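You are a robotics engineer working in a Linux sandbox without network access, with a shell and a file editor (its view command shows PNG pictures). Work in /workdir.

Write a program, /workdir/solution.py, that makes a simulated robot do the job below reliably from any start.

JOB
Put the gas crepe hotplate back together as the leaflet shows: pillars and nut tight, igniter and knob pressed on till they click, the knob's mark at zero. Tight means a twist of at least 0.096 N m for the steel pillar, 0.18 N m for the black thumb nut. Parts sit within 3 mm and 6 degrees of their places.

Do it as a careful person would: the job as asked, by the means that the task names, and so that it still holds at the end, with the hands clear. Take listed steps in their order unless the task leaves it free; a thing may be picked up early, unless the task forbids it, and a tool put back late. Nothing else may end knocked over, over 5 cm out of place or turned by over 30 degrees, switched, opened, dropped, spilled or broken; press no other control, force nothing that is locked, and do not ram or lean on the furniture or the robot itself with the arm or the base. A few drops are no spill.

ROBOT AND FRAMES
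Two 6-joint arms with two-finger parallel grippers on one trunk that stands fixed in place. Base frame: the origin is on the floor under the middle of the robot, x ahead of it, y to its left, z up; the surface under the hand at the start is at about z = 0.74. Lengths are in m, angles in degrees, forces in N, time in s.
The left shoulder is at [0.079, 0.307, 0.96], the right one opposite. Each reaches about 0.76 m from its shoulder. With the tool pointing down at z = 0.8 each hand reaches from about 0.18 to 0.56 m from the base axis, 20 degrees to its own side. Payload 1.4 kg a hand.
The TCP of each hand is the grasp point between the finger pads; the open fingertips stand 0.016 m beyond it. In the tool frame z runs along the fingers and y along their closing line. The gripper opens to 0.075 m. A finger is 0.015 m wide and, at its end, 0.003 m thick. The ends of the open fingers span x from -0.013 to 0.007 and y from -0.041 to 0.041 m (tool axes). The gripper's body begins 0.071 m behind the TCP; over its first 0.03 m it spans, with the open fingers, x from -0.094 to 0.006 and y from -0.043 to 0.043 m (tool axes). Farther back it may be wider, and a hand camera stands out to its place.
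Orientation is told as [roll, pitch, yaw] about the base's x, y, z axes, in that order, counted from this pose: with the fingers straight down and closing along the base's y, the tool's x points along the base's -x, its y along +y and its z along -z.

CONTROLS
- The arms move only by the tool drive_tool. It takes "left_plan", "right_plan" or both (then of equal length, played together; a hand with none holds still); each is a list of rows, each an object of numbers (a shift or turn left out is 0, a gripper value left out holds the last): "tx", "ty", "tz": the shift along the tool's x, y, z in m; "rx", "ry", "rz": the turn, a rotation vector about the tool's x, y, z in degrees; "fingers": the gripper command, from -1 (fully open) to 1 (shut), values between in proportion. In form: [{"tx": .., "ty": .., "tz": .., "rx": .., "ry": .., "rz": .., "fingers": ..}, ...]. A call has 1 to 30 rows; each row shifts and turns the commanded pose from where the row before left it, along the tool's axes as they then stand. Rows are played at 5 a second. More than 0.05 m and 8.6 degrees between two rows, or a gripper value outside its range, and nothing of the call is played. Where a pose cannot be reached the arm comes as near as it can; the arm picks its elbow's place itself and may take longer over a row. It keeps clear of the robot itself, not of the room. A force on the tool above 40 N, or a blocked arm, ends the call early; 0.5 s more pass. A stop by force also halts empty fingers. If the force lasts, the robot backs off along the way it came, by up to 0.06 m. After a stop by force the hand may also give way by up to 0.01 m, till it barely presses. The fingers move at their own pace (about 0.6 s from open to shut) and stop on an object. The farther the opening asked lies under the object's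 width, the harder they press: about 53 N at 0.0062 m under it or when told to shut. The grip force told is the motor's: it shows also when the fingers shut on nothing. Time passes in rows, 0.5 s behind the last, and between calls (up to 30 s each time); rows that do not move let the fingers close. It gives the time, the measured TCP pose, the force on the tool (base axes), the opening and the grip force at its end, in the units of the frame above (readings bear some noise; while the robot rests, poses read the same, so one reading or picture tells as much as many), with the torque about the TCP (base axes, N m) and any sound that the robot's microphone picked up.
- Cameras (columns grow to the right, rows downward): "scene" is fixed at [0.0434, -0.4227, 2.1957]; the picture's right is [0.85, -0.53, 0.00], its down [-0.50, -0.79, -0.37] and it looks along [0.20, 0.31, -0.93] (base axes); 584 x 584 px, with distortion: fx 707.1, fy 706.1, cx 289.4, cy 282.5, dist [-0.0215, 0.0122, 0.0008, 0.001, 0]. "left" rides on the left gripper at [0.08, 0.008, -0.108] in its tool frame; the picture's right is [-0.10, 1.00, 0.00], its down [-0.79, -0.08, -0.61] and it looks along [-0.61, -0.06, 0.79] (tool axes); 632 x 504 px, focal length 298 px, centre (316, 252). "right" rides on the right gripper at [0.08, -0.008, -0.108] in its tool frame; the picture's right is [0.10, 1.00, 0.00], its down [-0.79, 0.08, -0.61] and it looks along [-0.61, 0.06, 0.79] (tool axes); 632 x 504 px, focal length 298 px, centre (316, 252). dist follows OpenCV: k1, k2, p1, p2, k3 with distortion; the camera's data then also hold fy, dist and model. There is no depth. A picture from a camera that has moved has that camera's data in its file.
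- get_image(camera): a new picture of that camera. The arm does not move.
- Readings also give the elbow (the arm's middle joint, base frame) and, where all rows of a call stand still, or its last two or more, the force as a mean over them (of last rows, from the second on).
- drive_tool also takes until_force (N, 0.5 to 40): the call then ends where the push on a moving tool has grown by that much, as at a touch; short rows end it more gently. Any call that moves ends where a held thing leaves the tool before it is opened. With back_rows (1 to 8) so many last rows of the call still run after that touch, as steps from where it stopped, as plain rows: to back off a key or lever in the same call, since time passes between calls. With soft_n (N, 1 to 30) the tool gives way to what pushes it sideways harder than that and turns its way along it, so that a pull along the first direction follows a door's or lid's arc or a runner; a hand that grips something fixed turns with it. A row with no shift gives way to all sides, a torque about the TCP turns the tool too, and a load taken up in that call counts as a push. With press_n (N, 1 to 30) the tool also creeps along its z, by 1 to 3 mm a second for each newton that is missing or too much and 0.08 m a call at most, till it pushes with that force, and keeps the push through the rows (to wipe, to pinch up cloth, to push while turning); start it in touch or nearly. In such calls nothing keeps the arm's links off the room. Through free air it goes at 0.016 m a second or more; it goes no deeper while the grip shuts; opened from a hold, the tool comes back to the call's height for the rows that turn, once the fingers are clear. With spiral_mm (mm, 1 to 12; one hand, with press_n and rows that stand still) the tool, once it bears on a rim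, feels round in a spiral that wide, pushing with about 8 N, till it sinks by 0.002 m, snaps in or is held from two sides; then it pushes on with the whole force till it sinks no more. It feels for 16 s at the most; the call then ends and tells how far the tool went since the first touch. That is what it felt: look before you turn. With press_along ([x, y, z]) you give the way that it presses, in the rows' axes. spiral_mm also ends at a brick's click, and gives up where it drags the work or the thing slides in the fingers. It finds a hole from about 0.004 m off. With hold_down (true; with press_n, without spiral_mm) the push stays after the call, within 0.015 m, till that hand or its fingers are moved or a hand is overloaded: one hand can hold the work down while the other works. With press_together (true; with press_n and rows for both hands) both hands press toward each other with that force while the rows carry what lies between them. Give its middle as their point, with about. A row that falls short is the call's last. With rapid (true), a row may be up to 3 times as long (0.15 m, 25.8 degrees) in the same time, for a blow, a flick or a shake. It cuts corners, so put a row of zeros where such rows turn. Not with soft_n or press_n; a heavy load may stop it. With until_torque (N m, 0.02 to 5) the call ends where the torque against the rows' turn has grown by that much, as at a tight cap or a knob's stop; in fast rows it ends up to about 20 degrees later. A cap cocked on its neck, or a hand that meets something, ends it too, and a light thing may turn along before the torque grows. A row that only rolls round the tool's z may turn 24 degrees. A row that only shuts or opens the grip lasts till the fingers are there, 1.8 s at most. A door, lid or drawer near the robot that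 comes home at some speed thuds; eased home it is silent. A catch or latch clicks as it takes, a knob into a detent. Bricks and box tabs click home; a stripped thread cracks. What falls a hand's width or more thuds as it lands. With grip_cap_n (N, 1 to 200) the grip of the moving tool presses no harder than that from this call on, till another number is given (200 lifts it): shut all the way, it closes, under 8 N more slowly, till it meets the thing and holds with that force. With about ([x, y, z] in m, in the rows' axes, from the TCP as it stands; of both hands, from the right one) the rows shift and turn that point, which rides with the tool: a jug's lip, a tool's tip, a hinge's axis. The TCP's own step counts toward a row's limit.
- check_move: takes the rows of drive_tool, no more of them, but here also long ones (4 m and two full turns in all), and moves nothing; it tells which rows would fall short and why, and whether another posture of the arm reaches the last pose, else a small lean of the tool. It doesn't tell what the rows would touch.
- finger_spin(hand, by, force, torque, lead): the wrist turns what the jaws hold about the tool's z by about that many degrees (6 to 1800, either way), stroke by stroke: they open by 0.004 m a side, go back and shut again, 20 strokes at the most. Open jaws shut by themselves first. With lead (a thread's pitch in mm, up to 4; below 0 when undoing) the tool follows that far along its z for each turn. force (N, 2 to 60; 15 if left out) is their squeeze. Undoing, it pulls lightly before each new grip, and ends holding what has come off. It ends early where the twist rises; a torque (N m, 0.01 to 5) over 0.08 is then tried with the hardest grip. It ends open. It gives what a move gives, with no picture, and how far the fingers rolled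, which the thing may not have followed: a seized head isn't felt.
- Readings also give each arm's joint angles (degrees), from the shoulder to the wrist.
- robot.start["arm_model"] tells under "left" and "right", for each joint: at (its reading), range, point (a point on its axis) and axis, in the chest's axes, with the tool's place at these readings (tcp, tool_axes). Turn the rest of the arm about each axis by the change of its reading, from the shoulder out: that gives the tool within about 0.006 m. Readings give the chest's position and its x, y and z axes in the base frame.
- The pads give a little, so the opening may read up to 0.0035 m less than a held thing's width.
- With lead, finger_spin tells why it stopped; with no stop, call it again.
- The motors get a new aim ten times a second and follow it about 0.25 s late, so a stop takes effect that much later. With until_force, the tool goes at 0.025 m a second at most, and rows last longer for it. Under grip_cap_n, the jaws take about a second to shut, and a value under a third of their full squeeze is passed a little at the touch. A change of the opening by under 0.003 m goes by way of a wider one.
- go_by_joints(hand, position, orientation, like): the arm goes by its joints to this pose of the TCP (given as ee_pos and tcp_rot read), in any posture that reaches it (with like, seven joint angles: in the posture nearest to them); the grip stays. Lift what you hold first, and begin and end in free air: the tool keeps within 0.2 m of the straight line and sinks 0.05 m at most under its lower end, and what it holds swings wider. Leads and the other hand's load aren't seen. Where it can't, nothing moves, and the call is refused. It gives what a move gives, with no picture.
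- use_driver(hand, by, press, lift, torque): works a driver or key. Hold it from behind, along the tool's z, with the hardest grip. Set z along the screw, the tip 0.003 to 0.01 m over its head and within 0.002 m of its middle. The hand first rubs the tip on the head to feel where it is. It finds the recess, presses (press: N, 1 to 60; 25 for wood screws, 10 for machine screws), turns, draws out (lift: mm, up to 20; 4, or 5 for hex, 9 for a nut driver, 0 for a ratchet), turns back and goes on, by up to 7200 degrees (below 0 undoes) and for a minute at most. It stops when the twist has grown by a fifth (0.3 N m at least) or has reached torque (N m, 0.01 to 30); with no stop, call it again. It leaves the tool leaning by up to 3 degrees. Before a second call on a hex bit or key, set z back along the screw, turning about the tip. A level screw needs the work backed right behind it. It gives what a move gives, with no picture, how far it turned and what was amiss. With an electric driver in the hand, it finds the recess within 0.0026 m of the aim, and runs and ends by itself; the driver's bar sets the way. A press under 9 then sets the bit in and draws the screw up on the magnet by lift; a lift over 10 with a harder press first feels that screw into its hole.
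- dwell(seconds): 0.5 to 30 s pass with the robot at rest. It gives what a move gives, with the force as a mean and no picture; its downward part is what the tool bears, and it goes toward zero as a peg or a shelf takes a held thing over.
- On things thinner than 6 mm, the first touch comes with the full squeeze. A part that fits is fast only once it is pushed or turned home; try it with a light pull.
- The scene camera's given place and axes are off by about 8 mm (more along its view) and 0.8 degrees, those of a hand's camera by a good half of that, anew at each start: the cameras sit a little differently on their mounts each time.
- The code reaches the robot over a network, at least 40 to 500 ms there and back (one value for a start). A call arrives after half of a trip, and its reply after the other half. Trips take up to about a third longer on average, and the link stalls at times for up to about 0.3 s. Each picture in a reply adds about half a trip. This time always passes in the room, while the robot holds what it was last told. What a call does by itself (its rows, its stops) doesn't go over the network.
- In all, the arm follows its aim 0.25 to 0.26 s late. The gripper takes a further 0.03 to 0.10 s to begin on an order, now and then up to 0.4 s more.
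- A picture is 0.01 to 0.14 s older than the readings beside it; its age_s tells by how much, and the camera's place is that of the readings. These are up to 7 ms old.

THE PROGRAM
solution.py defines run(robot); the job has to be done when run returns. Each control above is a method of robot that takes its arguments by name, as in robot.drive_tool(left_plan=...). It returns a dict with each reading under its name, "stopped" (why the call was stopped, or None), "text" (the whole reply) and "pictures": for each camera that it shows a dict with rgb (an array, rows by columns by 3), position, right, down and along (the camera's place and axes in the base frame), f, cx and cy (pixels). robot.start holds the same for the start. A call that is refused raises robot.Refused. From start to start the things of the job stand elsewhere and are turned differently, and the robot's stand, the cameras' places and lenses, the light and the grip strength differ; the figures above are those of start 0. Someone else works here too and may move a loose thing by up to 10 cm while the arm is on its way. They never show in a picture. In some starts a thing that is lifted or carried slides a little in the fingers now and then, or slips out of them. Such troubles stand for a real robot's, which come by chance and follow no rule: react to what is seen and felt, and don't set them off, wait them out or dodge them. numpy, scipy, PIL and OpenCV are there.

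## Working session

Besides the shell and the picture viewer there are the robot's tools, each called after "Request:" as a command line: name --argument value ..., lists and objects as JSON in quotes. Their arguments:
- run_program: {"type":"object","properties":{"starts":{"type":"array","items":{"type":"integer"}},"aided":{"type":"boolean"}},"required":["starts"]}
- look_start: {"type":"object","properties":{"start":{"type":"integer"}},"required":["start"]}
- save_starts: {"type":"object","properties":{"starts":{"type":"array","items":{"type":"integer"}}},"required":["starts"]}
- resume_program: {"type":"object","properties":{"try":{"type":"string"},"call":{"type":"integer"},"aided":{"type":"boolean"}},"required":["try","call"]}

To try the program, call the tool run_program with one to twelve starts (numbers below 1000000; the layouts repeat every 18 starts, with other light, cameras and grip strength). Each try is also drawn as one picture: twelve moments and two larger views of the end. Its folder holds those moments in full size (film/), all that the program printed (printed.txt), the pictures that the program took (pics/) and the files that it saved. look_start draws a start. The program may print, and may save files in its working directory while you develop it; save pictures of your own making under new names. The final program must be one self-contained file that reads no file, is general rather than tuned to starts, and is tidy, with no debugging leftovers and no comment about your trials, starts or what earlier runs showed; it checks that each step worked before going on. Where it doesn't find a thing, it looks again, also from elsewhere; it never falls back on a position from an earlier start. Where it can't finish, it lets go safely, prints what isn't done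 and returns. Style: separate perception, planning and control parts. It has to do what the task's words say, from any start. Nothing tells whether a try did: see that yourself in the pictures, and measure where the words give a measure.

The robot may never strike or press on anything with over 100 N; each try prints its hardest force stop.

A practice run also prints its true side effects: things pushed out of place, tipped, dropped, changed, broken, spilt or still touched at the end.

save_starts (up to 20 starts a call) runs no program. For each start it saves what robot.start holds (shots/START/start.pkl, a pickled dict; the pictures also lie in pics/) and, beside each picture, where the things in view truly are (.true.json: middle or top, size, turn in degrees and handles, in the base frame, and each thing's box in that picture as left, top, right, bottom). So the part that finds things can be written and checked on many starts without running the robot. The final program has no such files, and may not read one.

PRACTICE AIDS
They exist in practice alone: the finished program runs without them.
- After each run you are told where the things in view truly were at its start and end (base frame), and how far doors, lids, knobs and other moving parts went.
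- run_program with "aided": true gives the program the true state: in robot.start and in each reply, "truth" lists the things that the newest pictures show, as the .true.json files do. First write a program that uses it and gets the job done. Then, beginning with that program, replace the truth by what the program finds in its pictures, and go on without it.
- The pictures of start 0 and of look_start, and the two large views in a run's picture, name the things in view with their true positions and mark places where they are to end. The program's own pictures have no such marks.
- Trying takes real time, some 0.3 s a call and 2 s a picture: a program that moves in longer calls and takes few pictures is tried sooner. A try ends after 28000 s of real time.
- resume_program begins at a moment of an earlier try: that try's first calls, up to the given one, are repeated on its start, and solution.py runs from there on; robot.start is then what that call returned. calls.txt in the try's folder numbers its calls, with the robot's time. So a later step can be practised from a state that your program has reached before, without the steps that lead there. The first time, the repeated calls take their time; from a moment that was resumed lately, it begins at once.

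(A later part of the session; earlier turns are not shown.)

```bash
cd /workdir; cat src/f_find.py
```

```text
# ======================================================================================
# Perception: finding things on the table
# ======================================================================================

CELL = 0.002
STANDING, LYING, FALLEN = (6, 6, 1, 0.2, 0.2, 4), (8, 8, 3, 8, 8, 10), (10, 10, 10, 12, 12, 12)
LEAST_MERIT = 0.27

# Each paint by its brightness, green to red and blue to red, as logarithms that are counted from the table's wood.
# Of each, the values at which the paint begins, is full, is still full, and ends.
ANY, GREYISH = (-9, -8, 8, 9), [(-0.12, 0.0, 8, 9), (0.1, 0.25, 0.75, 0.95)]
PAINTS = {"wood": [ANY, (-0.2, -0.1, 0.1, 0.2), (-0.3, -0.15, 0.15, 0.3)],
          "beech": [(-0.3, 0.0, 8, 9), (-0.2, -0.1, -0.05, -0.01), (-0.3, -0.15, 0.15, 0.3)],
          "grey": [ANY, *GREYISH], "white": [(-0.55, -0.25, 8, 9), *GREYISH],
          "black": [(-9, -8, -0.5, -0.15), *GREYISH], "glossy black": [(-9, -8, -0.45, 0.4), *GREYISH],
          "brass": [ANY, (-0.35, -0.2, 8, 9), (-9, -8, -0.45, -0.2)], "copper": [ANY, (-9, -8, -0.35, -0.2), ANY],
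          "blue": [ANY, ANY, (0.65, 0.9, 8, 9)]}
TINT_STEPS = (np.arange(256) - 128) / 100


def tints(view):
    """Logarithms of brightness, of green to red and of blue to red."""
    logs = np.log(cv2.GaussianBlur(np.float32(view.rgb), (0, 0), 0.8) + 6)
    return np.stack([logs.mean(-1), logs[..., 1] - logs[..., 0], logs[..., 2] - logs[..., 0]], -1)


def wood_tint(views):
    """The usual tint of the table in one camera's pictures."""
    samples = np.concatenate([tints(view)[view.clear > 0][::40] for view in views])
    return np.median(samples[(samples[:, 2] < -0.25) & (samples[:, 2] > -1.0) & (samples[:, 1] > -0.35)], 0)


def paint_share(view, paint):
    """A map, 0 to 255, of a paint in a dyed view."""
    table = np.uint8([np.interp(TINT_STEPS, corners, (0, 255, 255, 0)) for corners in PAINTS[paint]])
    light, green, blue = cv2.split(cv2.LUT(view.tints, np.ascontiguousarray(table.T[None])))
    return cv2.multiply(cv2.multiply(light, green, scale=1 / 255), blue, scale=1 / 255)


def dye(view, wood):
    """Gives the view its tints, counted from the wood and from the table's brightness in this very view."""
    def steps(values):
        return np.uint8(np.clip(values * 100 + 128.5, 0, 255))

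    offsets = tints(view) - wood.astype(np.float32)
    view.tints = steps(offsets)
    table = (paint_share(view, "wood") > 230) & (view.clear > 0)
    if table.sum() > 20000:
        view.tints[..., 0] = steps(offsets[..., 0] - np.clip(np.median(offsets[table, 0]), -0.3, 0.3))


def unhidden(outline, pose, eye, others):
    """The part of an outline, in the frame of this pose, that the other things leave in sight."""
    for other in others:
        there = other.pose.inv() @ pose
        outline = outline.where(~hidden_by(other.kind.solids, there.apply(outline.points), there.apply(eye), 0.0025))
    return outline


def fit_thing(thing, views, spread, reaches=(5, 3, 2), others=()):
    """Lays a thing's outline on the edges in the views. The spread is that of its shift (mm) and turn (degrees)
    about its middle.

    Returns the thing in its new pose, the share of its outline that lies on edges, and how many samples were in sight."""
    pivot = Pose(thing.middle)
    from_pivot = pivot.inv() @ thing.pose

    def moved(x):
        return pivot @ Pose().nudged(x) @ from_pivot

    def outline(eye):
        return unhidden(thing.kind.outline(eye), thing.pose, eye, others)

    sights = [(view, outline, lambda x, camera=view.camera.inv(): camera @ moved(x)) for view in views]
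    x, _, agree, count = fit_edges(sights, np.zeros(6), 0, spread, reaches)
    return Thing(thing.kind, moved(x)), agree / max(count, 1), count


def best_views(views, thing, count):
    """The views that show the thing from nearest and highest."""
    points = thing.pose.apply(thing.kind.outline(np.array([0.1, 0.0, 0.3])).points)

    def worth(view):
        offset = view.camera.p - thing.pose.p
        return view.shows(view.project(points)).mean() * offset[2] / length(offset) ** 2

    ranked = sorted(((worth(view), k) for k, view in enumerate(views)), reverse=True)[:count]
    return [views[k] for value, k in ranked if value > max(0.3 * ranked[0][0], 0.5)]


def turn_thing(thing, views):
    """The plate or the knob, turned so that its handles or its mark lie on theirs in the views."""
    outline, step, full = (handles_outline, 2, 14) if thing.kind is PLATE else (mark_outline, 6, 100)

    def score(pose):
        return sum(placement_scores(view, outline(pose.inv().apply(view.camera.p)), [view.camera.inv() @ pose], 2, full=full)[0]
                   for view in views)

    return Thing(thing.kind, max((thing.pose @ Pose(R=rot_z(turn)) for turn in range(0, thing.kind.repeat, step)), key=score))


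def orient_thing(thing, views, others):
    """A lying part, fitted anew and with its foot at the right end. One that fell beside the peg board has its foot there."""
    def evidence(guess):
        total = 0.0
        for view in views:
            pose = fit_thing(guess, [view], (1.5, 1.5, 1.5, 1, 1, 1), (3, 2), others)[0].pose
            eye, to_camera = pose.inv().apply(view.camera.p), view.camera.inv() @ pose
            edges = Edges(view, unhidden(ends_outline(thing.kind, eye), pose, eye, others), to_camera, 2)
            total += (edges.support(to_camera, 0.6) - 0.5 * len(edges.weight)) * (0.2 / length(eye)) ** 2
        return total

    def toppled(guess):
        return any(other.kind is BOARD and other.distance(guess.pose.p) < 0.008 for other in others)

    thing = fit_thing(thing, views, LYING, (9, 5, 3, 2), others)[0]
    guesses = [fit_thing(end, views, LYING, (5, 3, 2), others)[0] for end in (thing, thing.reversed())]
    dbg("ends", [evidence(guess) for guess in guesses], [toppled(guess) for guess in guesses], guesses[0].middle * 1000, guesses[0].pose.R[:, 2])  #DBG
    return max(guesses, key=lambda guess: evidence(guess) + 12 * toppled(guess))


def fit_fallen(thing, views, known, table):
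    """Fits a thing that may lie anyhow; one that nearly stands on the table is taken to. Returns it and the share of its outline on edges."""
    kind, others = thing.kind, [other for other in known if other.distance(thing.middle) < thing.kind.radius + 0.05]
    thing = fit_thing(thing, views, FALLEN, (6, 4) if isinstance(kind, Turned) else (14, 9, 5), others)[0]
    thing, share, _ = fit_thing(turn_thing(thing, views) if kind in (PLATE, KNOB) else thing, views, FALLEN, (5, 3, 2), others)
    if thing.pose.tilt < 0.05 / kind.radius + 2 and abs(thing.pose.p[2] - table) < 0.005:
        thing.pose = Pose([*thing.pose.p[:2], table], rot_z(thing.pose.yaw))
    return thing, share


def laid(kind, spot, turn):
    """The pose of a round part that lies on its side over a spot."""
    return Pose(spot, rot_z(turn)) @ Pose([-kind.height / 2, 0.0, kind.radius], rot_y(90))


def stances(kind, table, fallen=False):
    """The ways in which a thing may rest over the origin: poses, and the level at which it shows best."""
    turns = {BURNER: range(0, 60, 6), BOARD: range(0, 180, 4), LEAFLET: range(-30, 31, 2)}.get(kind, [0])
    found = [([Pose(UP * table, rot_z(turn)) for turn in turns], table + kind.level)]
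    if kind in (PILLAR, IGNITER) and not fallen:
        found.append(([Pose(UP * (table + BOARD_TOP))], table + BOARD_TOP + kind.level))
    if kind in (PILLAR, IGNITER) or (fallen and isinstance(kind, Turned)):
        found.append(([laid(kind, UP * (table + 0.002), turn) for turn in range(0, 180, 12)], table + kind.radius + 0.005))
    return found


def template(kind, pose, z):
    """Weights for the cells that a thing over the origin covers at height z, and for a ring of cells round these."""
    half = int((kind.radius + (kind.height / 2 if pose.tilt > 45 else 0) + 0.014) / CELL)
    steps = np.arange(-half, half + 1) * CELL
    inside = np.uint8(Thing(kind, pose).distance(np.stack(np.broadcast_arrays(steps[:, None], steps[None], z), -1)) < 0)
    away = cv2.distanceTransform(1 - inside, cv2.DIST_L2, 3) * CELL
    return [np.float32(mask / mask.sum()) for mask in (inside, (away > 0.004) & (away < 0.012))]


def clash(first, second):
    """Whether two things could not both be where they are."""
    if first.kind.radius > second.kind.radius:
        first, second = second, first
    if second.kind in (BOARD, PLATE):
        return first.pose.tilt < 45 and second.distance(first.pose.raised(0.003).p) < -0.001
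    axis = first.pose.apply(np.outer(np.linspace(0.15, 0.85, 6) * first.kind.height, UP))
    return second.distance(axis).min() < min(0.6 * first.kind.radius, 0.01)


def depth_within(border, point):
    return cv2.pointPolygonTest(border, (float(point[0]), float(point[1])), True)


class Chart:
    """Maps of a part of the table from above, put together from several views."""

    DOUBT = 0.3

    def __init__(self, views, table, middle, reach, known, border=None):
        self.views, self.table, self.known, self.maps = views, table, [], {}
        self.corner = np.asarray(middle[:2]) - reach
        self.shape = tuple(int(2 * r / CELL) for r in reach)
        x, y = (np.float32(self.corner[k] + CELL * np.arange(self.shape[k])) for k in range(2))
        self.points = np.stack(np.broadcast_arrays(x[:, None], y[None], np.float32(0)), -1)
        self.clear, self.weights = [view.clear * np.uint8(255) for view in views], []
        for view in views:
            offset = self.points + np.float32(UP * table - view.camera.p)
            square = np.einsum("ijk,ijk->ij", offset, offset)
            ahead = offset @ np.float32(view.camera.R[:, 2]) > 0.08
            self.weights.append(np.float32((view.camera.p[2] - table) / 255) / square * (square < 0.3) * ahead)
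        self.wood = self.level("wood", table)
        self.border = self.table_border() if border is None else border
        for thing in known:
            self.learn(thing)

    def table_border(self):
        """The outline round the large stretches of wood."""
        wood = cv2.morphologyEx(np.uint8(self.wood > 0.5), cv2.MORPH_OPEN, np.ones((15, 15), np.uint8))
        _, labels, stats, _ = cv2.connectedComponentsWithStats(wood)
        large = (labels > 0) & (stats[labels, cv2.CC_STAT_AREA] > 0.25 * stats[1:, cv2.CC_STAT_AREA].max())
        return cv2.convexHull(self.points[large][:, :2].copy())

    def learn(self, thing):
        """Takes a thing as known; a tall one is blotted out of the views."""
        self.known.append(thing)
        hull = {BODY: np.r_[circle(PAN_RADIUS, 0.0, ANY_EDGE, 30).points, circle(PAN_RADIUS, PAN_RIM, ANY_EDGE, 30).points],
                LEAFLET: np.array(list(itertools.product([0], np.linspace(-0.21, 0.21, 15), np.linspace(0, 0.3, 15)))) @ rot_y(29).T}
        if thing.kind in hull:
            for view, clear in zip(self.views, self.clear):
                seen = view.camera.inv().apply(thing.pose.apply(hull[thing.kind]))
                if (seen[:, 2] > 0.03).any():
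                    cv2.fillConvexPoly(clear, cv2.convexHull(np.int32(view.pixels(seen[seen[:, 2] > 0.03]))), 0)
            self.maps = {}

    def plane(self, paint, frame):
        """The mean share of a paint, over the views, on the plane through the x and y axes of a frame."""
        if paint not in self.maps:
            self.maps[paint] = [np.dstack([paint_share(view, paint) & clear, clear]) for view, clear in zip(self.views, self.clear)]
        total = np.zeros(self.shape + (2,), np.float32) + np.float32([0, self.DOUBT])
        for view, share, weight in zip(self.views, self.maps[paint], self.weights):
            lens = np.array([[view.f, 0, view.centre[0]], [0, view.f, view.centre[1]], [0, 0, 1]])
            grid = np.c_[frame.R[:, [1, 0]] * CELL, frame.apply([*self.corner, 0.0]) - view.camera.p]
            total += weight[..., None] * cv2.warpPerspective(share, lens @ view.camera.R.T @ grid, self.shape[::-1],
                                                             flags=cv2.INTER_LINEAR | cv2.WARP_INVERSE_MAP)
        return total[..., 0] / total[..., 1]

    def level(self, paint, z):
        if (paint, z) not in self.maps:
            self.maps[paint, z] = self.plane(paint, Pose(UP * z))
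        return self.maps[paint, z]

    def match(self, kind, pose, z):
        """For each cell: how much more of its paint a thing there has than its surroundings, which must be wood in part."""
        inside, ring = template(kind, pose, z)
        contrast = cv2.filter2D(self.level(kind.paint, z), -1, inside - ring, borderType=cv2.BORDER_CONSTANT)
        return contrast * (cv2.filter2D(self.wood, -1, ring, borderType=cv2.BORDER_CONSTANT) > 0.2)

    def seeds(self, kind, count):
        """Likely poses of things of a kind, each with its contrast."""
        for poses, z in stances(kind, self.table):
            score, best, left = np.zeros(self.shape, np.float32), np.zeros(self.shape, np.uint8), count
            for k, pose in enumerate(poses):
                match = self.match(kind, pose, z)
                best[match > score], score = k, np.maximum(match, score)
            while left and score.max() > 0.15:
                cell = np.unravel_index(np.argmax(score), self.shape)
                seed = Thing(kind, poses[best[cell]].shifted(self.points[cell]))
                if self.possible(seed):
                    left -= 1
                    yield seed, float(score[cell])
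                cv2.circle(score, (int(cell[1]), int(cell[0])), int(np.clip(kind.radius, 0.016, 0.05) / CELL), 0, -1)

    def possible(self, thing):
        if depth_within(self.border, thing.middle) < (0.005 if thing.pose.tilt > 45 else -0.004):
            return False
        on_board = thing.pose.tilt < 45 and thing.pose.p[2] > self.table + BOARD_TOP / 2
        if on_board and not any(other.kind is BOARD and other.distance(thing.pose.p) < 0.005 for other in self.known):
            return False
        return not any(clash(thing, other) for other in self.known if other.kind is not BOARD or not on_board)

    def candidates(self, kind, count):
        """Fitted things of a kind with their merits."""
        found = []
        for seed, contrast in self.seeds(kind, count):
            views, lying, seed_height = best_views(self.views, seed, 5), seed.pose.tilt > 45, seed.pose.p[2]
            if not views:
                continue
            if kind in (PLATE, KNOB):
                seed = turn_thing(fit_thing(seed, views, STANDING, (14, 9, 5) if kind is PLATE else (5, 3))[0], views)
            ends = [seed, seed.reversed()] if kind is IGNITER and lying else [seed]
            reaches = (5, 3, 2) if isinstance(kind, Turned) else (14, 9, 5, 3, 2)
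            thing, share, _ = max((fit_thing(end, views, LYING if lying else STANDING, reaches) for end in ends), key=lambda fit: fit[1])
            if not lying:
                thing.pose = Pose([*thing.pose.p[:2], seed_height], rot_z(thing.pose.yaw))
            thing.merit = (share * math.sqrt(contrast) + 0.5 * max(contrast - 0.7, 0.0)) * min(1.0, 0.5 + 0.2 * len(views))
            if thing.merit > LEAST_MERIT and self.possible(thing):
                found.append(thing)
        return found

    def find(self, wanted):
        """The best set of things that do not clash; wanted lists a kind as often as it is missing."""
        found = []
        for paint in dict.fromkeys((kind.paint, isinstance(kind, Turned) or kind) for kind in wanted):
            kinds = [kind for kind in wanted if (kind.paint, isinstance(kind, Turned) or kind) == paint]
            pool = [thing for kind in dict.fromkeys(kinds) for thing in self.candidates(kind, len(kinds) + 2)]
            pool.sort(key=lambda thing: -thing.merit)
            for thing in max((best_set([first] + pool, kinds) for first in pool), default=[],
                             key=lambda things: sum(thing.merit - 0.2 for thing in things)):
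                self.learn(thing)
                found.append(thing)
        return found


class Heap(Chart):
    """A chart for a part that has fallen: it may lie on other things, lean on them or overhang the table."""

    DOUBT = 3.0
    LEANINGS = [np.zeros(3)] + [bearing(toward) * tilt for tilt, step in ((14, 45), (29, 30)) for toward in range(0, 360, step)]

    def __init__(self, views, table, middle, reach, known, border):
        super().__init__(views, table, middle, reach, [], border)
        self.known, self.pivot = known, np.r_[middle[:2], 0.0]
        self.over_table = np.zeros(self.shape, np.uint8)
        cv2.fillConvexPoly(self.over_table, np.int32((border - self.corner) / CELL)[..., ::-1], 1)

    def room_for(self, kind, middles):
        """Where a small part could have its middle without being inside a known thing."""
        near = [thing for thing in self.known if isinstance(kind, Turned) and length((thing.middle - self.pivot)[:2]) < 0.4]
        return np.all([thing.distance(middles) > 0.7 * min(kind.radius, kind.height / 2) for thing in near], 0)

    def possible(self, thing):
        return self.room_for(thing.kind, thing.pose.apply(np.outer(np.linspace(0.3, 0.7, 3) * thing.kind.height, UP))).all()

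    def seeds(self, kind, count):
        peaks = []
        for poses, z in stances(kind, 0.0, True):
            kernels = [np.subtract(*template(kind, pose, z)) for pose in poses]
            for leaning in self.LEANINGS[:1] if isinstance(kind, Turned) else self.LEANINGS:
                tilted = Pose().turned(rot_vec(leaning), self.pivot)
                slope, lowest = np.float32(tilted.apply(self.points)[..., 2]), kind.radius * length(leaning) / 110 - 0.004
                for rise in np.arange(-0.2, 0.32, 0.01):
                    allowed, frame = (slope + rise > lowest) & (slope + rise < 0.115) & self.over_table, tilted.raised(self.table + rise)
                    if not allowed.any():
                        continue
                    allowed = allowed & self.room_for(kind, self.points + Thing(kind, frame @ poses[0]).middle * UP)
                    share = self.plane(kind.paint, frame @ Pose(UP * z))
                    for pose, kernel in zip(poses, kernels):
                        score = cv2.filter2D(share, -1, kernel, borderType=cv2.BORDER_CONSTANT) * allowed
                        cell = np.unravel_index(np.argmax(score), self.shape)
                        peaks.append((Thing(kind, frame @ pose.shifted(self.points[cell])), float(score[cell])))
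        chosen = []
        for seed, contrast in sorted(peaks, key=lambda peak: -peak[1]):
            like = [other for other, _ in chosen if length(other.middle - seed.middle) < 0.02 and abs(other.pose.tilt - seed.pose.tilt) < 45]
            if contrast > 0.15 and len(chosen) < count and len(like) < 2:
                chosen.append((seed, contrast))
        return chosen

    def guesses(self, kind):
        """Fitted things of a kind, the likeliest first."""
        for thing, view in itertools.product(self.known, self.views):
            if thing.kind.paint == kind.paint:
                thing.blot_out(view)
        self.clear, found = [view.clear * np.uint8(255) for view in self.views], []
        for seed, contrast in self.seeds(kind, 16):
            views = best_views(self.views, seed, 5)
            if views:
                thing, share = fit_fallen(seed, views, self.known, self.table)
                thing.merit = share * math.sqrt(contrast) * min(1.0, 0.1 + 0.3 * len(views))
                dbg("fallen", thing.middle * 1000, "T%.0f c%.2f s%.2f m%.2f" % (thing.pose.tilt, contrast, share, thing.merit))  #DBG
                found.append(thing)
        return sorted((thing for thing in found if thing.merit > 0.15 and self.possible(thing)), key=lambda thing: -thing.merit)


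def best_set(pool, kinds):
    """Takes things in their order, as long as their kind is wanted and they do not clash."""
    chosen = []
    for thing in pool:
        if sum(other.kind is thing.kind for other in chosen) < kinds.count(thing.kind) and not any(clash(thing, other) for other in chosen):
            chosen.append(thing)
    return chosen
```

```bash
cd /workdir; cat src/p_bench.py src/d_calib.py
```

```text
# ======================================================================================
# Control: the work bench, its calibration and the survey of the table
# ======================================================================================

# Points that the survey looks at, in the body's frame; y is counted toward the looking hand's side.
SURVEY = [(-0.2, 0.06), (-0.21, 0.2), (-0.23, 0.33), (-0.23, 0.46), (-0.17, 0.52), (-0.13, 0.42), (-0.14, 0.28),
          (0.04, 0.46), (0.2, 0.36), (0.1, 0.24), (0.2, 0.1)]
INVENTORY = [LEAFLET, PLATE, SHIELD, BURNER, BOARD, SLEEVE, KNOB, NUT, IGNITER] + [PILLAR] * 3 + [CAP] * 6
SURE_MERIT = 0.4


class Bench:
    """The robot with all that it knows of the table."""

    def __init__(self, robot):
        self.robot, self.calibration = robot, Calibration()
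        self.arms = {hand: Arm(robot, hand, self.calibration) for hand in HANDS}
        self.things, self.shunned, self.wood, self.border, self.busy = [], [], {}, None, None
        self.body_checked = False

    @property
    def table(self):
        return self.calibration.table

    @property
    def arm(self):
        """The arm that is at work."""
        return self.arms[self.busy]

    @property
    def linkages(self):
        return {hand: self.calibration.linkage(hand) for hand in HANDS}

    @property
    def space(self):
        known = self.calibration.body_slot is not None
        return Space(self.table, self.things + ([Thing(BODY, self.calibration.body)] if known else []), self.shunned)

    def take_arm(self, hand):
        """The arm to work with; the other one goes to rest first."""
        if self.busy != hand:
            self.park(OTHER[hand])
            self.busy = hand
        return self.arms[hand]

    def park(self, hand):
        arm, self.busy = self.arms[hand], hand
        try:
            self.travel(arm, rest_pose(hand))
        except (Short, Blocked):
            self.travel(arm, Pose([0.36, 0.3 * SIDE[hand], 0.98], TOOL_DOWN))
            self.travel(arm, rest_pose(hand))

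    def path(self, arm, goal, opening=0.0, grasp=None):
        """A free way for the hand, and what it holds, from where it is to the goal."""
        arm.drift = Pose()
        balls, space = gripper_balls(max(arm.opening, opening)), self.space
        if grasp:
            balls, space = np.r_[balls, load_balls(grasp.thing.kind, grasp.in_tool)], space.without(grasp.thing)
        way = plan_path(arm.linkage, arm.pose, within_reach(arm.linkage, goal), space, balls)
        if way is None:
            raise Blocked(f"the {arm.hand} hand has no free way")
        return way

    def travel(self, arm, goal, opening=None, **options):
        arm.move(*self.path(arm, goal, opening or 0.0), opening=opening, **options)

    def sight(self, arm, view, held=None, slack=0.0, learn=False):
        """Matches a view with the body, which makes the arm's moves nearby exact. Tells whether it did."""
        clear = view.clear.copy()
        for thing in self.things:
            if thing is held or (thing.seat is not None and thing.kind is not SHIELD):
                thing.blot_out(view)
        matched = self.calibration.sight_body(view, learn, slack) or self.calibration.sight_body(view, False, slack, 4.0)
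        if matched:
            arm.drift = view.camera @ (self.calibration.linkage(arm.hand).pose(view.q) @ view.mount).inv()
        view.clear = clear
        return matched

    def neighbours(self, thing):
        """The things that may hide a part of this one."""
        return [other for other in self.space.things if other is not thing
                and length((other.middle - thing.middle)[:2]) < thing.kind.radius + other.kind.radius + 0.08]

    def surroundings(self, thing, view):
        """The neighbours of a thing; those that look like it are blotted out of the view."""
        others = self.neighbours(thing)
        for other in others:
            if other.kind is thing.kind:
                other.blot_out(view)
        return others

    def seated(self, kind):
        return next((thing for thing in self.things if thing.kind is kind and thing.seat is not None), None)

    def look_at(self, hand, target, distance, earlier=None, **wishes):
        """A picture of the target, from another side than the earlier poses, to which it adds its own."""
        earlier = [] if earlier is None else earlier
        pose = plan_look(self.calibration.linkage(hand), target, distance, self.space, earlier, **wishes)
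        if pose is None:
            return None
        arm = self.take_arm(hand)
        earlier.append(pose)
        try:
            self.travel(arm, pose, opening=MAX_OPENING, rest=2)
        except Short as short:
            dbg("!! look", short, pose.p)  #DBG
            arm.play([{"fingers": -1.0}, {}])
        except Blocked:
            dbg("!! look blocked", pose.p)  #DBG
            return None
        return arm.picture()

    def spot_body(self, views):
        for x, y in ((0.45, 0.05), (0.45, -0.1), (0.6, 0.2), (0.6, -0.2), (0.35, 0.3), (0.35, -0.3), (0.65, 0.0)):
            body = find_body(views, self.table)
            if body is not None:
                return body
            view = self.look_at("left" if y > 0 else "right", np.array([x, y, self.table]), 0.36, floor=0.18)
            views = [view] if view else []
        raise Setback("the hotplate's body was not found")

    def calibrate(self, hand, rough):
        """Views of the body from several sides tell the arm's errors and the body's place."""
        calibration, poses, views, unmatched = self.calibration, [], [], []
        for _ in range(3):
            fresh = [self.look_at(hand, rough.apply([-0.03, 0.0, 0.05]), 0.24, poses, steep=0.3, floor=0.15)
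                     for _ in range(2 if views else 5)]
            fresh = [view for view in fresh if view]
            if not views:
                calibration.learn_mount(fresh)
            if calibration.body_slot is None:
                calibration.put_body(find_body(fresh[:2], self.table) or rough, 15, 6)
            views, unmatched = views + fresh, unmatched + fresh
            for view in unmatched * 2:
                if view in unmatched and calibration.sight_body(calibration.place_view(view)):
                    unmatched.remove(view)
                    calibration.solve(afresh=True)
            dbg("calibrate", hand, len(views), len(unmatched), calibration.arm_state(hand))  #DBG
            if len(views) - len(unmatched) >= 4:
                return views
        raise Setback(f"the {hand} camera could not be matched with the hotplate's body")

    def sweep(self, hand, shift=0.0):
        """Pictures of this hand's half of the table."""
        poses = []
        targets = [self.calibration.body.apply([x + shift, (y - shift) * SIDE[hand], 0.0]) for x, y in SURVEY]
        views = [self.look_at(hand, target, 0.28, poses, steep=2.0, floor=0.15) for target in targets]
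        return [view for view in views if view]

    def chart(self, views, middle, reach, known, make=Chart):
        for view in views:
            dye(self.calibration.place_view(view), self.wood[view.hand])
        return make(views, self.table, middle, np.array(reach), [Thing(BODY, self.calibration.body), *known], self.border)

    def survey(self):
        """Calibrates both arms and finds all things; it looks again at what is doubtful or missing."""
        first = [View(picture, hand, self.arms[hand].opening) for hand, picture in self.robot.start["pictures"].items() if hand in HANDS]
        rough, views = self.spot_body([self.calibration.place_view(view) for view in first]), []
        for hand in HANDS:
            fresh = self.calibrate(hand, rough)
            rough = self.calibration.body
            fresh += self.sweep(hand)
            self.wood[hand] = wood_tint(fresh)
            views += fresh
        for shift in (0.04, -0.03, None):
            chart = self.chart(views, rough.p, (0.36, 0.66), [])
            self.things, self.border = chart.find(INVENTORY), chart.border
            doubtful = [thing for thing in self.things if thing.merit < SURE_MERIT and isinstance(thing.kind, Turned)]
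            dbg("chart", len(self.things), [thing.kind.name for thing in doubtful].__repr__())  #DBG
            if shift is None or (len(self.things) == len(INVENTORY) and not doubtful):
                break
            for thing in sorted(doubtful, key=lambda thing: thing.middle[1]):
                views += self.close_views(thing.middle, 2)
            if len(self.things) < len(INVENTORY):
                views += [view for hand in HANDS for view in self.sweep(hand, shift)]
        for thing in self.things:
            self.examine(thing)

    def close_views(self, point, count, distance=0.22, floor=0.1):
        hand, poses = nearest_hand(point), []
        return [view for view in (self.look_at(hand, point, distance, poses, floor=floor) for _ in range(count)) if view]

    def examine(self, thing):
        """Looks at a lying part from both ends and from both sides, to learn just how it lies."""
        if thing.pose.tilt > 45:
            along = unit(thing.pose.R[:, 2] * [1, 1, 0])
            sides = [UP + along, UP * 2 + np.cross(UP, along), UP - along, UP * 2 - np.cross(UP, along)]
            views = [self.look_at(nearest_hand(thing.middle), thing.middle, 0.2, floor=0.04, side=side) for side in sides]
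            if any(views):
                thing.pose = orient_thing(thing, [view for view in views if view], self.neighbours(thing)).pose
                for view in filter(None, views): dbg("examine", tru(self, thing), thing.pose.tilt, view=view, things=[thing])  #DBG

    def locate_body(self, hand, shift=3.0, turn=2.0):
        """Measures the body's place anew; it has likely moved by no more than shift mm and turn degrees."""
        calibration, arm = self.calibration, self.arms[hand]
        riders = [(thing, calibration.body.inv() @ thing.pose) for thing in self.things if thing.seat is not None]
        calibration.loosen_body(shift, turn)
        for _ in range(3):
            poses, views, fitted = [], [], 0
            while len(views) - fitted < 3 and fitted < 3:
                views.append(self.look_at(hand, calibration.body.apply([-0.05, 0.0, 0.05]), 0.24, poses, steep=0.3, floor=0.15))
                fitted += bool(views[-1]) and self.sight(arm, views[-1], learn=True)
            dbg("body", fitted, len(views), calibration.body.p * 1000, calibration.body.yaw)  #DBG
            if fitted < 2:
                calibration.put_body(self.spot_body([view for view in views if view]), 15, 6)
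            for thing, place in riders:
                thing.pose = calibration.body @ place
            if fitted >= 2:
                self.body_checked = True
                return
            hand = nearest_hand(calibration.body.p)
            arm = self.arms[hand]
        raise Setback("the hotplate's body is not where it was")

    def search_near(self, kind, spot, views):
        """Looks round a spot for a thing that stands on the table, and then for one that has fallen anyhow."""
        spot, floor = np.r_[spot[:2], self.table], 0.14 if isinstance(kind, Turned) else 0.21
        for reach in (0.13, 0.22):
            views += self.close_views(spot, 3, 0.16 + reach, floor)
            for found in self.chart(views, spot, [reach + kind.radius] * 2, self.things).find([kind]):
                if found.merit > SURE_MERIT + 0.1 * (kind is not PILLAR):
                    return found
        for toward in (90, 170, 190, 270, 0):
            views += self.close_views(spot + bearing(toward) * (0.06 + kind.radius), 1, 0.28, floor)
        heap = self.chart(views, spot, [0.24 + kind.radius] * 2, self.things, Heap)
        guesses = heap.guesses(kind)
        for _ in range(3):
            if guesses:
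                guess, *others = guesses
                guesses = [other for other in others if length(other.middle - guess.middle) > 0.02]
                fresh = self.close_views(guess.middle, 4, 0.2 + kind.radius, floor)
                found, share = fit_fallen(guess, fresh, self.space.things, self.table) if len(fresh) > 1 else (None, 0.0)
                if found: dbg("confirm", found.middle * 1000, found.pose.tilt, share, tru(self, found), view=fresh[0], things=[found])  #DBG
                if share > 0.36 and heap.possible(found):
                    return found
        return None

    def search(self, kind, spot=None):
        """Looks for a missing thing round the spot where it was last, and then all over the table."""
        views = []
        found = None if spot is None else self.search_near(kind, spot, views)
        for shift in (0.0, 0.04):
            if not found:
                views += [view for hand in HANDS for view in self.sweep(hand, shift)]
                found = next(iter(self.chart(views, self.calibration.body.p, (0.36, 0.66), self.things).find([kind])), None)
        if not found:
            raise Setback(f"a {kind.name} is not to be found")
        dbg("search", kind.name, len(views), found.pose.p * 1000, found.pose.tilt, tru(self, found))  #DBG
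        self.things.append(found)
        self.examine(found)
        return found
# ======================================================================================
# Perception: calibration of arms and cameras, and the pose of the hotplate's body
# ======================================================================================

NOMINAL_TABLE = 0.74
ARM_SPREAD = [0.7, 0.4, 0.5, 2.4, 2.4, 2.5, 7.0, 3.0, 0.2, 0.2]
MOUNT_SPREAD = [4.0, 3.0, 5.0, 0.4, 0.4, 0.3]
PICTURE_SPREAD = np.array([0.55, 0.6, 0.4, 0.11, 0.11, 0.12])


class Calibration:
    """Least-squares estimate of each arm's errors and camera mount, of the table's
    height, and of the body's place. The body gets new unknowns whenever it may have moved.
    Lengths in the state are in mm, angles in degrees."""

    SLOT = {"left": 0, "right": 16}
    TABLE = 32

    def __init__(self):
        self.x = np.zeros(33)
        self.terms = []
        self.covariance = None
        self.body_slot = None
        self.bare = True
        spread = np.r_[ARM_SPREAD, MOUNT_SPREAD, ARM_SPREAD, MOUNT_SPREAD, 2.0]
        self.add(np.arange(33), lambda x: x / spread)

    def add(self, slots, residual):
        self.terms.append(SimpleNamespace(slots=np.asarray(slots), residual=residual, J=None, r=None))
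        self.solve()

    def solve(self, afresh=False):
        """One Gauss-Newton step; terms keep their linearisation unless afresh."""
        H, b = np.zeros((len(self.x),) * 2), np.zeros(len(self.x))
        for term in self.terms:
            x = self.x[term.slots]
            if term.J is None or afresh:
                r = term.residual(x)
                term.J = np.stack([(term.residual(x + d) - r) / 0.01 for d in np.eye(len(x)) * 0.01], 1)
                term.r = r - term.J @ x
            H[np.ix_(term.slots, term.slots)] += term.J.T @ term.J
            b[term.slots] += term.J.T @ term.r
        self.covariance = np.linalg.inv(H)
        self.x = -self.covariance @ b

    def arm_state(self, hand):
        return self.x[self.SLOT[hand]:self.SLOT[hand] + 16]

    def linkage(self, hand, drift=Pose()):
        return Linkage(hand, self.arm_state(hand)[:10], drift)

    def mount(self, hand):
        return MOUNT[hand].nudged(self.arm_state(hand)[10:])

    @property
    def table(self):
        return NOMINAL_TABLE + self.x[self.TABLE] / 1000

    @staticmethod
    def body_pose(table, place):
        return Pose([place[0] / 1000, place[1] / 1000, NOMINAL_TABLE + table / 1000], rot_z(place[2]))

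    @property
    def body(self):
        return self.body_pose(self.x[self.TABLE], self.x[self.body_slot:self.body_slot + 3])

    def put_body(self, pose, shift, turn):
        """The body now stands near this pose, within shift mm and turn degrees."""
        mean = np.array([pose.p[0] * 1000, pose.p[1] * 1000, pose.yaw])
        self.body_slot = len(self.x)
        self.x = np.r_[self.x, mean]
        self.add(self.body_slot + np.arange(3), lambda x: (x - mean) / [shift, shift, turn])

    def loosen_body(self, shift, turn):
        """The body may have been nudged by about shift mm and turn degrees."""
        old, self.body_slot = self.body_slot, len(self.x)
        self.x = np.r_[self.x, self.x[old:old + 3]]
        self.add(np.r_[old:old + 3, self.body_slot:self.body_slot + 3],
                 lambda x: (x[3:] - x[:3]) / [shift, shift, turn])

    def place_view(self, view):
        """Gives the view its calibrated camera pose and masks the robot's own parts."""
        view.mount = self.mount(view.hand)
        view.camera = self.linkage(view.hand).pose(view.q) @ view.mount
        view.clear[:] = 1
        cover_gripper(view, view.mount)
        cover_deck(view)
        return view

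    def learn_mount(self, views):
        """Measures where the camera sits from the fingers' outline in views of one empty hand."""
        hand = views[0].hand
        for view in views:
            view.clear[:] = 1
        sights = [(view, lambda eye, w=view.opening: finger_outline(w), lambda x: MOUNT[hand].nudged(x).inv())
                  for view in views]
        guesses = [[x, y, z, 0, 0, 0] for x, y, z in itertools.product((-4, 4), (-3, 3), (-6, 6))]
        fits = [fit_edges(sights[:2], guess, 0, MOUNT_SPREAD, (16, 10, 6, 4, 2)) for guess in guesses]
        x, information, agree, count = fit_edges(sights, max(fits, key=lambda f: f[2])[0], 0, MOUNT_SPREAD, (4, 3, 2))
        if agree > 0.6 * count:
            weights = self.weights(information, np.array([0.6, 0.4, 0.6, 0.3, 0.3, 0.2]))
            self.add(self.SLOT[hand] + np.arange(10, 16), lambda mount: weights @ (mount - x))
        for view in views:
            self.place_view(view)
        return agree > 0.6 * count

    @staticmethod
    def weights(information, noise):
        covariance = np.linalg.inv(information + np.eye(6) * 1e-4) + np.diag(noise ** 2)
        return np.linalg.cholesky(np.linalg.inv(covariance)).T

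    def view_slots(self, hand):
        return np.r_[self.SLOT[hand]:self.SLOT[hand] + 16, self.TABLE, self.body_slot:self.body_slot + 3]

    def camera_on_body(self, hand, q, x):
        """The camera in the body's frame, drawn back to the stated TCP so that turns pivot there."""
        camera = Linkage(hand, x[:10]).pose(q) @ MOUNT[hand].nudged(x[10:16])
        return self.body_pose(x[16], x[17:]).inv() @ camera @ MOUNT[hand].inv()

    def expectation(self, view):
        """Where the view's camera should be on the body, and the covariance of that."""
        slots = self.view_slots(view.hand)
        x = self.x[slots]
        expected = self.camera_on_body(view.hand, view.q, x)
        J = np.stack([self.camera_on_body(view.hand, view.q, x + d).minus(expected) / 0.01
                      for d in np.eye(len(x)) * 0.01], 1)
        return expected, J @ self.covariance[np.ix_(slots, slots)] @ J.T + np.diag(PICTURE_SPREAD ** 2)

    def sight_body(self, view, learn=True, slack=0.0, nudge=0.0):
        """Fits the body in a view and corrects the view's camera pose. Tells whether it fitted.

        Slack allows for a load on the arm, and nudge for a shift of the body on the table; both are in mm."""
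        hand = view.hand
        expected, covariance = self.expectation(view)
        root = np.linalg.cholesky(covariance + np.diag([1, 1, 1, 0.1, 0.1, 0.1]) * slack ** 2 + np.diag([1, 1, 0.1, 0.005, 0.005, 0.15]) * nudge ** 2)

        def place(z):
            return (expected.nudged(root @ z) @ MOUNT[hand]).inv()

        def pan(eye):
            return pan_outline(eye, self.bare)

        def whole(eye):
            return pan(eye) + box_outline(eye)

        z, unit_spread = np.zeros(6), np.full(6, 1.5)
        rim = rim_outline().points[::10]
        doubt = max(np.abs(view.pixels(place(d).apply(rim)) - view.pixels(place(z).apply(rim))).mean() for d in np.eye(6))
        if doubt > 2.0:
            z = self.search_body(view, place, pan, doubt)
        z, information, agree, count = fit_edges([(view, whole, place)], z, 0, unit_spread, (4, 3, 2, 2), 0.5)
        if agree < max(25 if self.bare or nudge else 13, 0.45 * count) or length(z) > 6:
            return False
        measured = expected.nudged(root @ z)
        if learn:
            inverse_root = np.linalg.inv(root)
            weights = self.weights(inverse_root.T @ information @ inverse_root, PICTURE_SPREAD)
            q = view.q
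            self.add(self.view_slots(hand), lambda x: weights @ self.camera_on_body(hand, q, x).minus(measured))
        view.camera = self.body @ measured @ MOUNT[hand]
        return True

    @staticmethod
    def search_body(view, place, pan, doubt):
        """A wide search: first the round pan, then its turn from the red box."""
        guesses = np.random.default_rng(0).normal(size=(int(np.clip(doubt ** 2 * 6, 100, 2500)), 6)) * 1.3
        eye = place(np.zeros(6)).inv().p
        width = 4 if doubt > 6 else 2
        scores = placement_scores(view, pan(eye) + box_outline(eye), [place(z) for z in guesses], width)
        reaches = (12, 8, 5, 3) if doubt > 6 else (6, 4, 3)
        fits = [fit_edges([(view, pan, place)], guesses[i], 0, np.full(6, 1.5), reaches) for i in np.argsort(-scores)[:4]]
        z, information = max(fits, key=lambda f: f[2] - 0.2 * f[0] @ f[0])[:2]
        loosest = np.linalg.eigh(information)[1][:, 0]
        turns = [z + loosest * (t - z @ loosest) for t in np.linspace(-4, 4, 81)]
        box = box_outline(place(z).inv().p)
        scores = placement_scores(view, box, [place(t) for t in turns], 1.5) - np.linspace(-4, 4, 81) ** 2 * 0.004
        return turns[int(np.argmax(scores))]
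```

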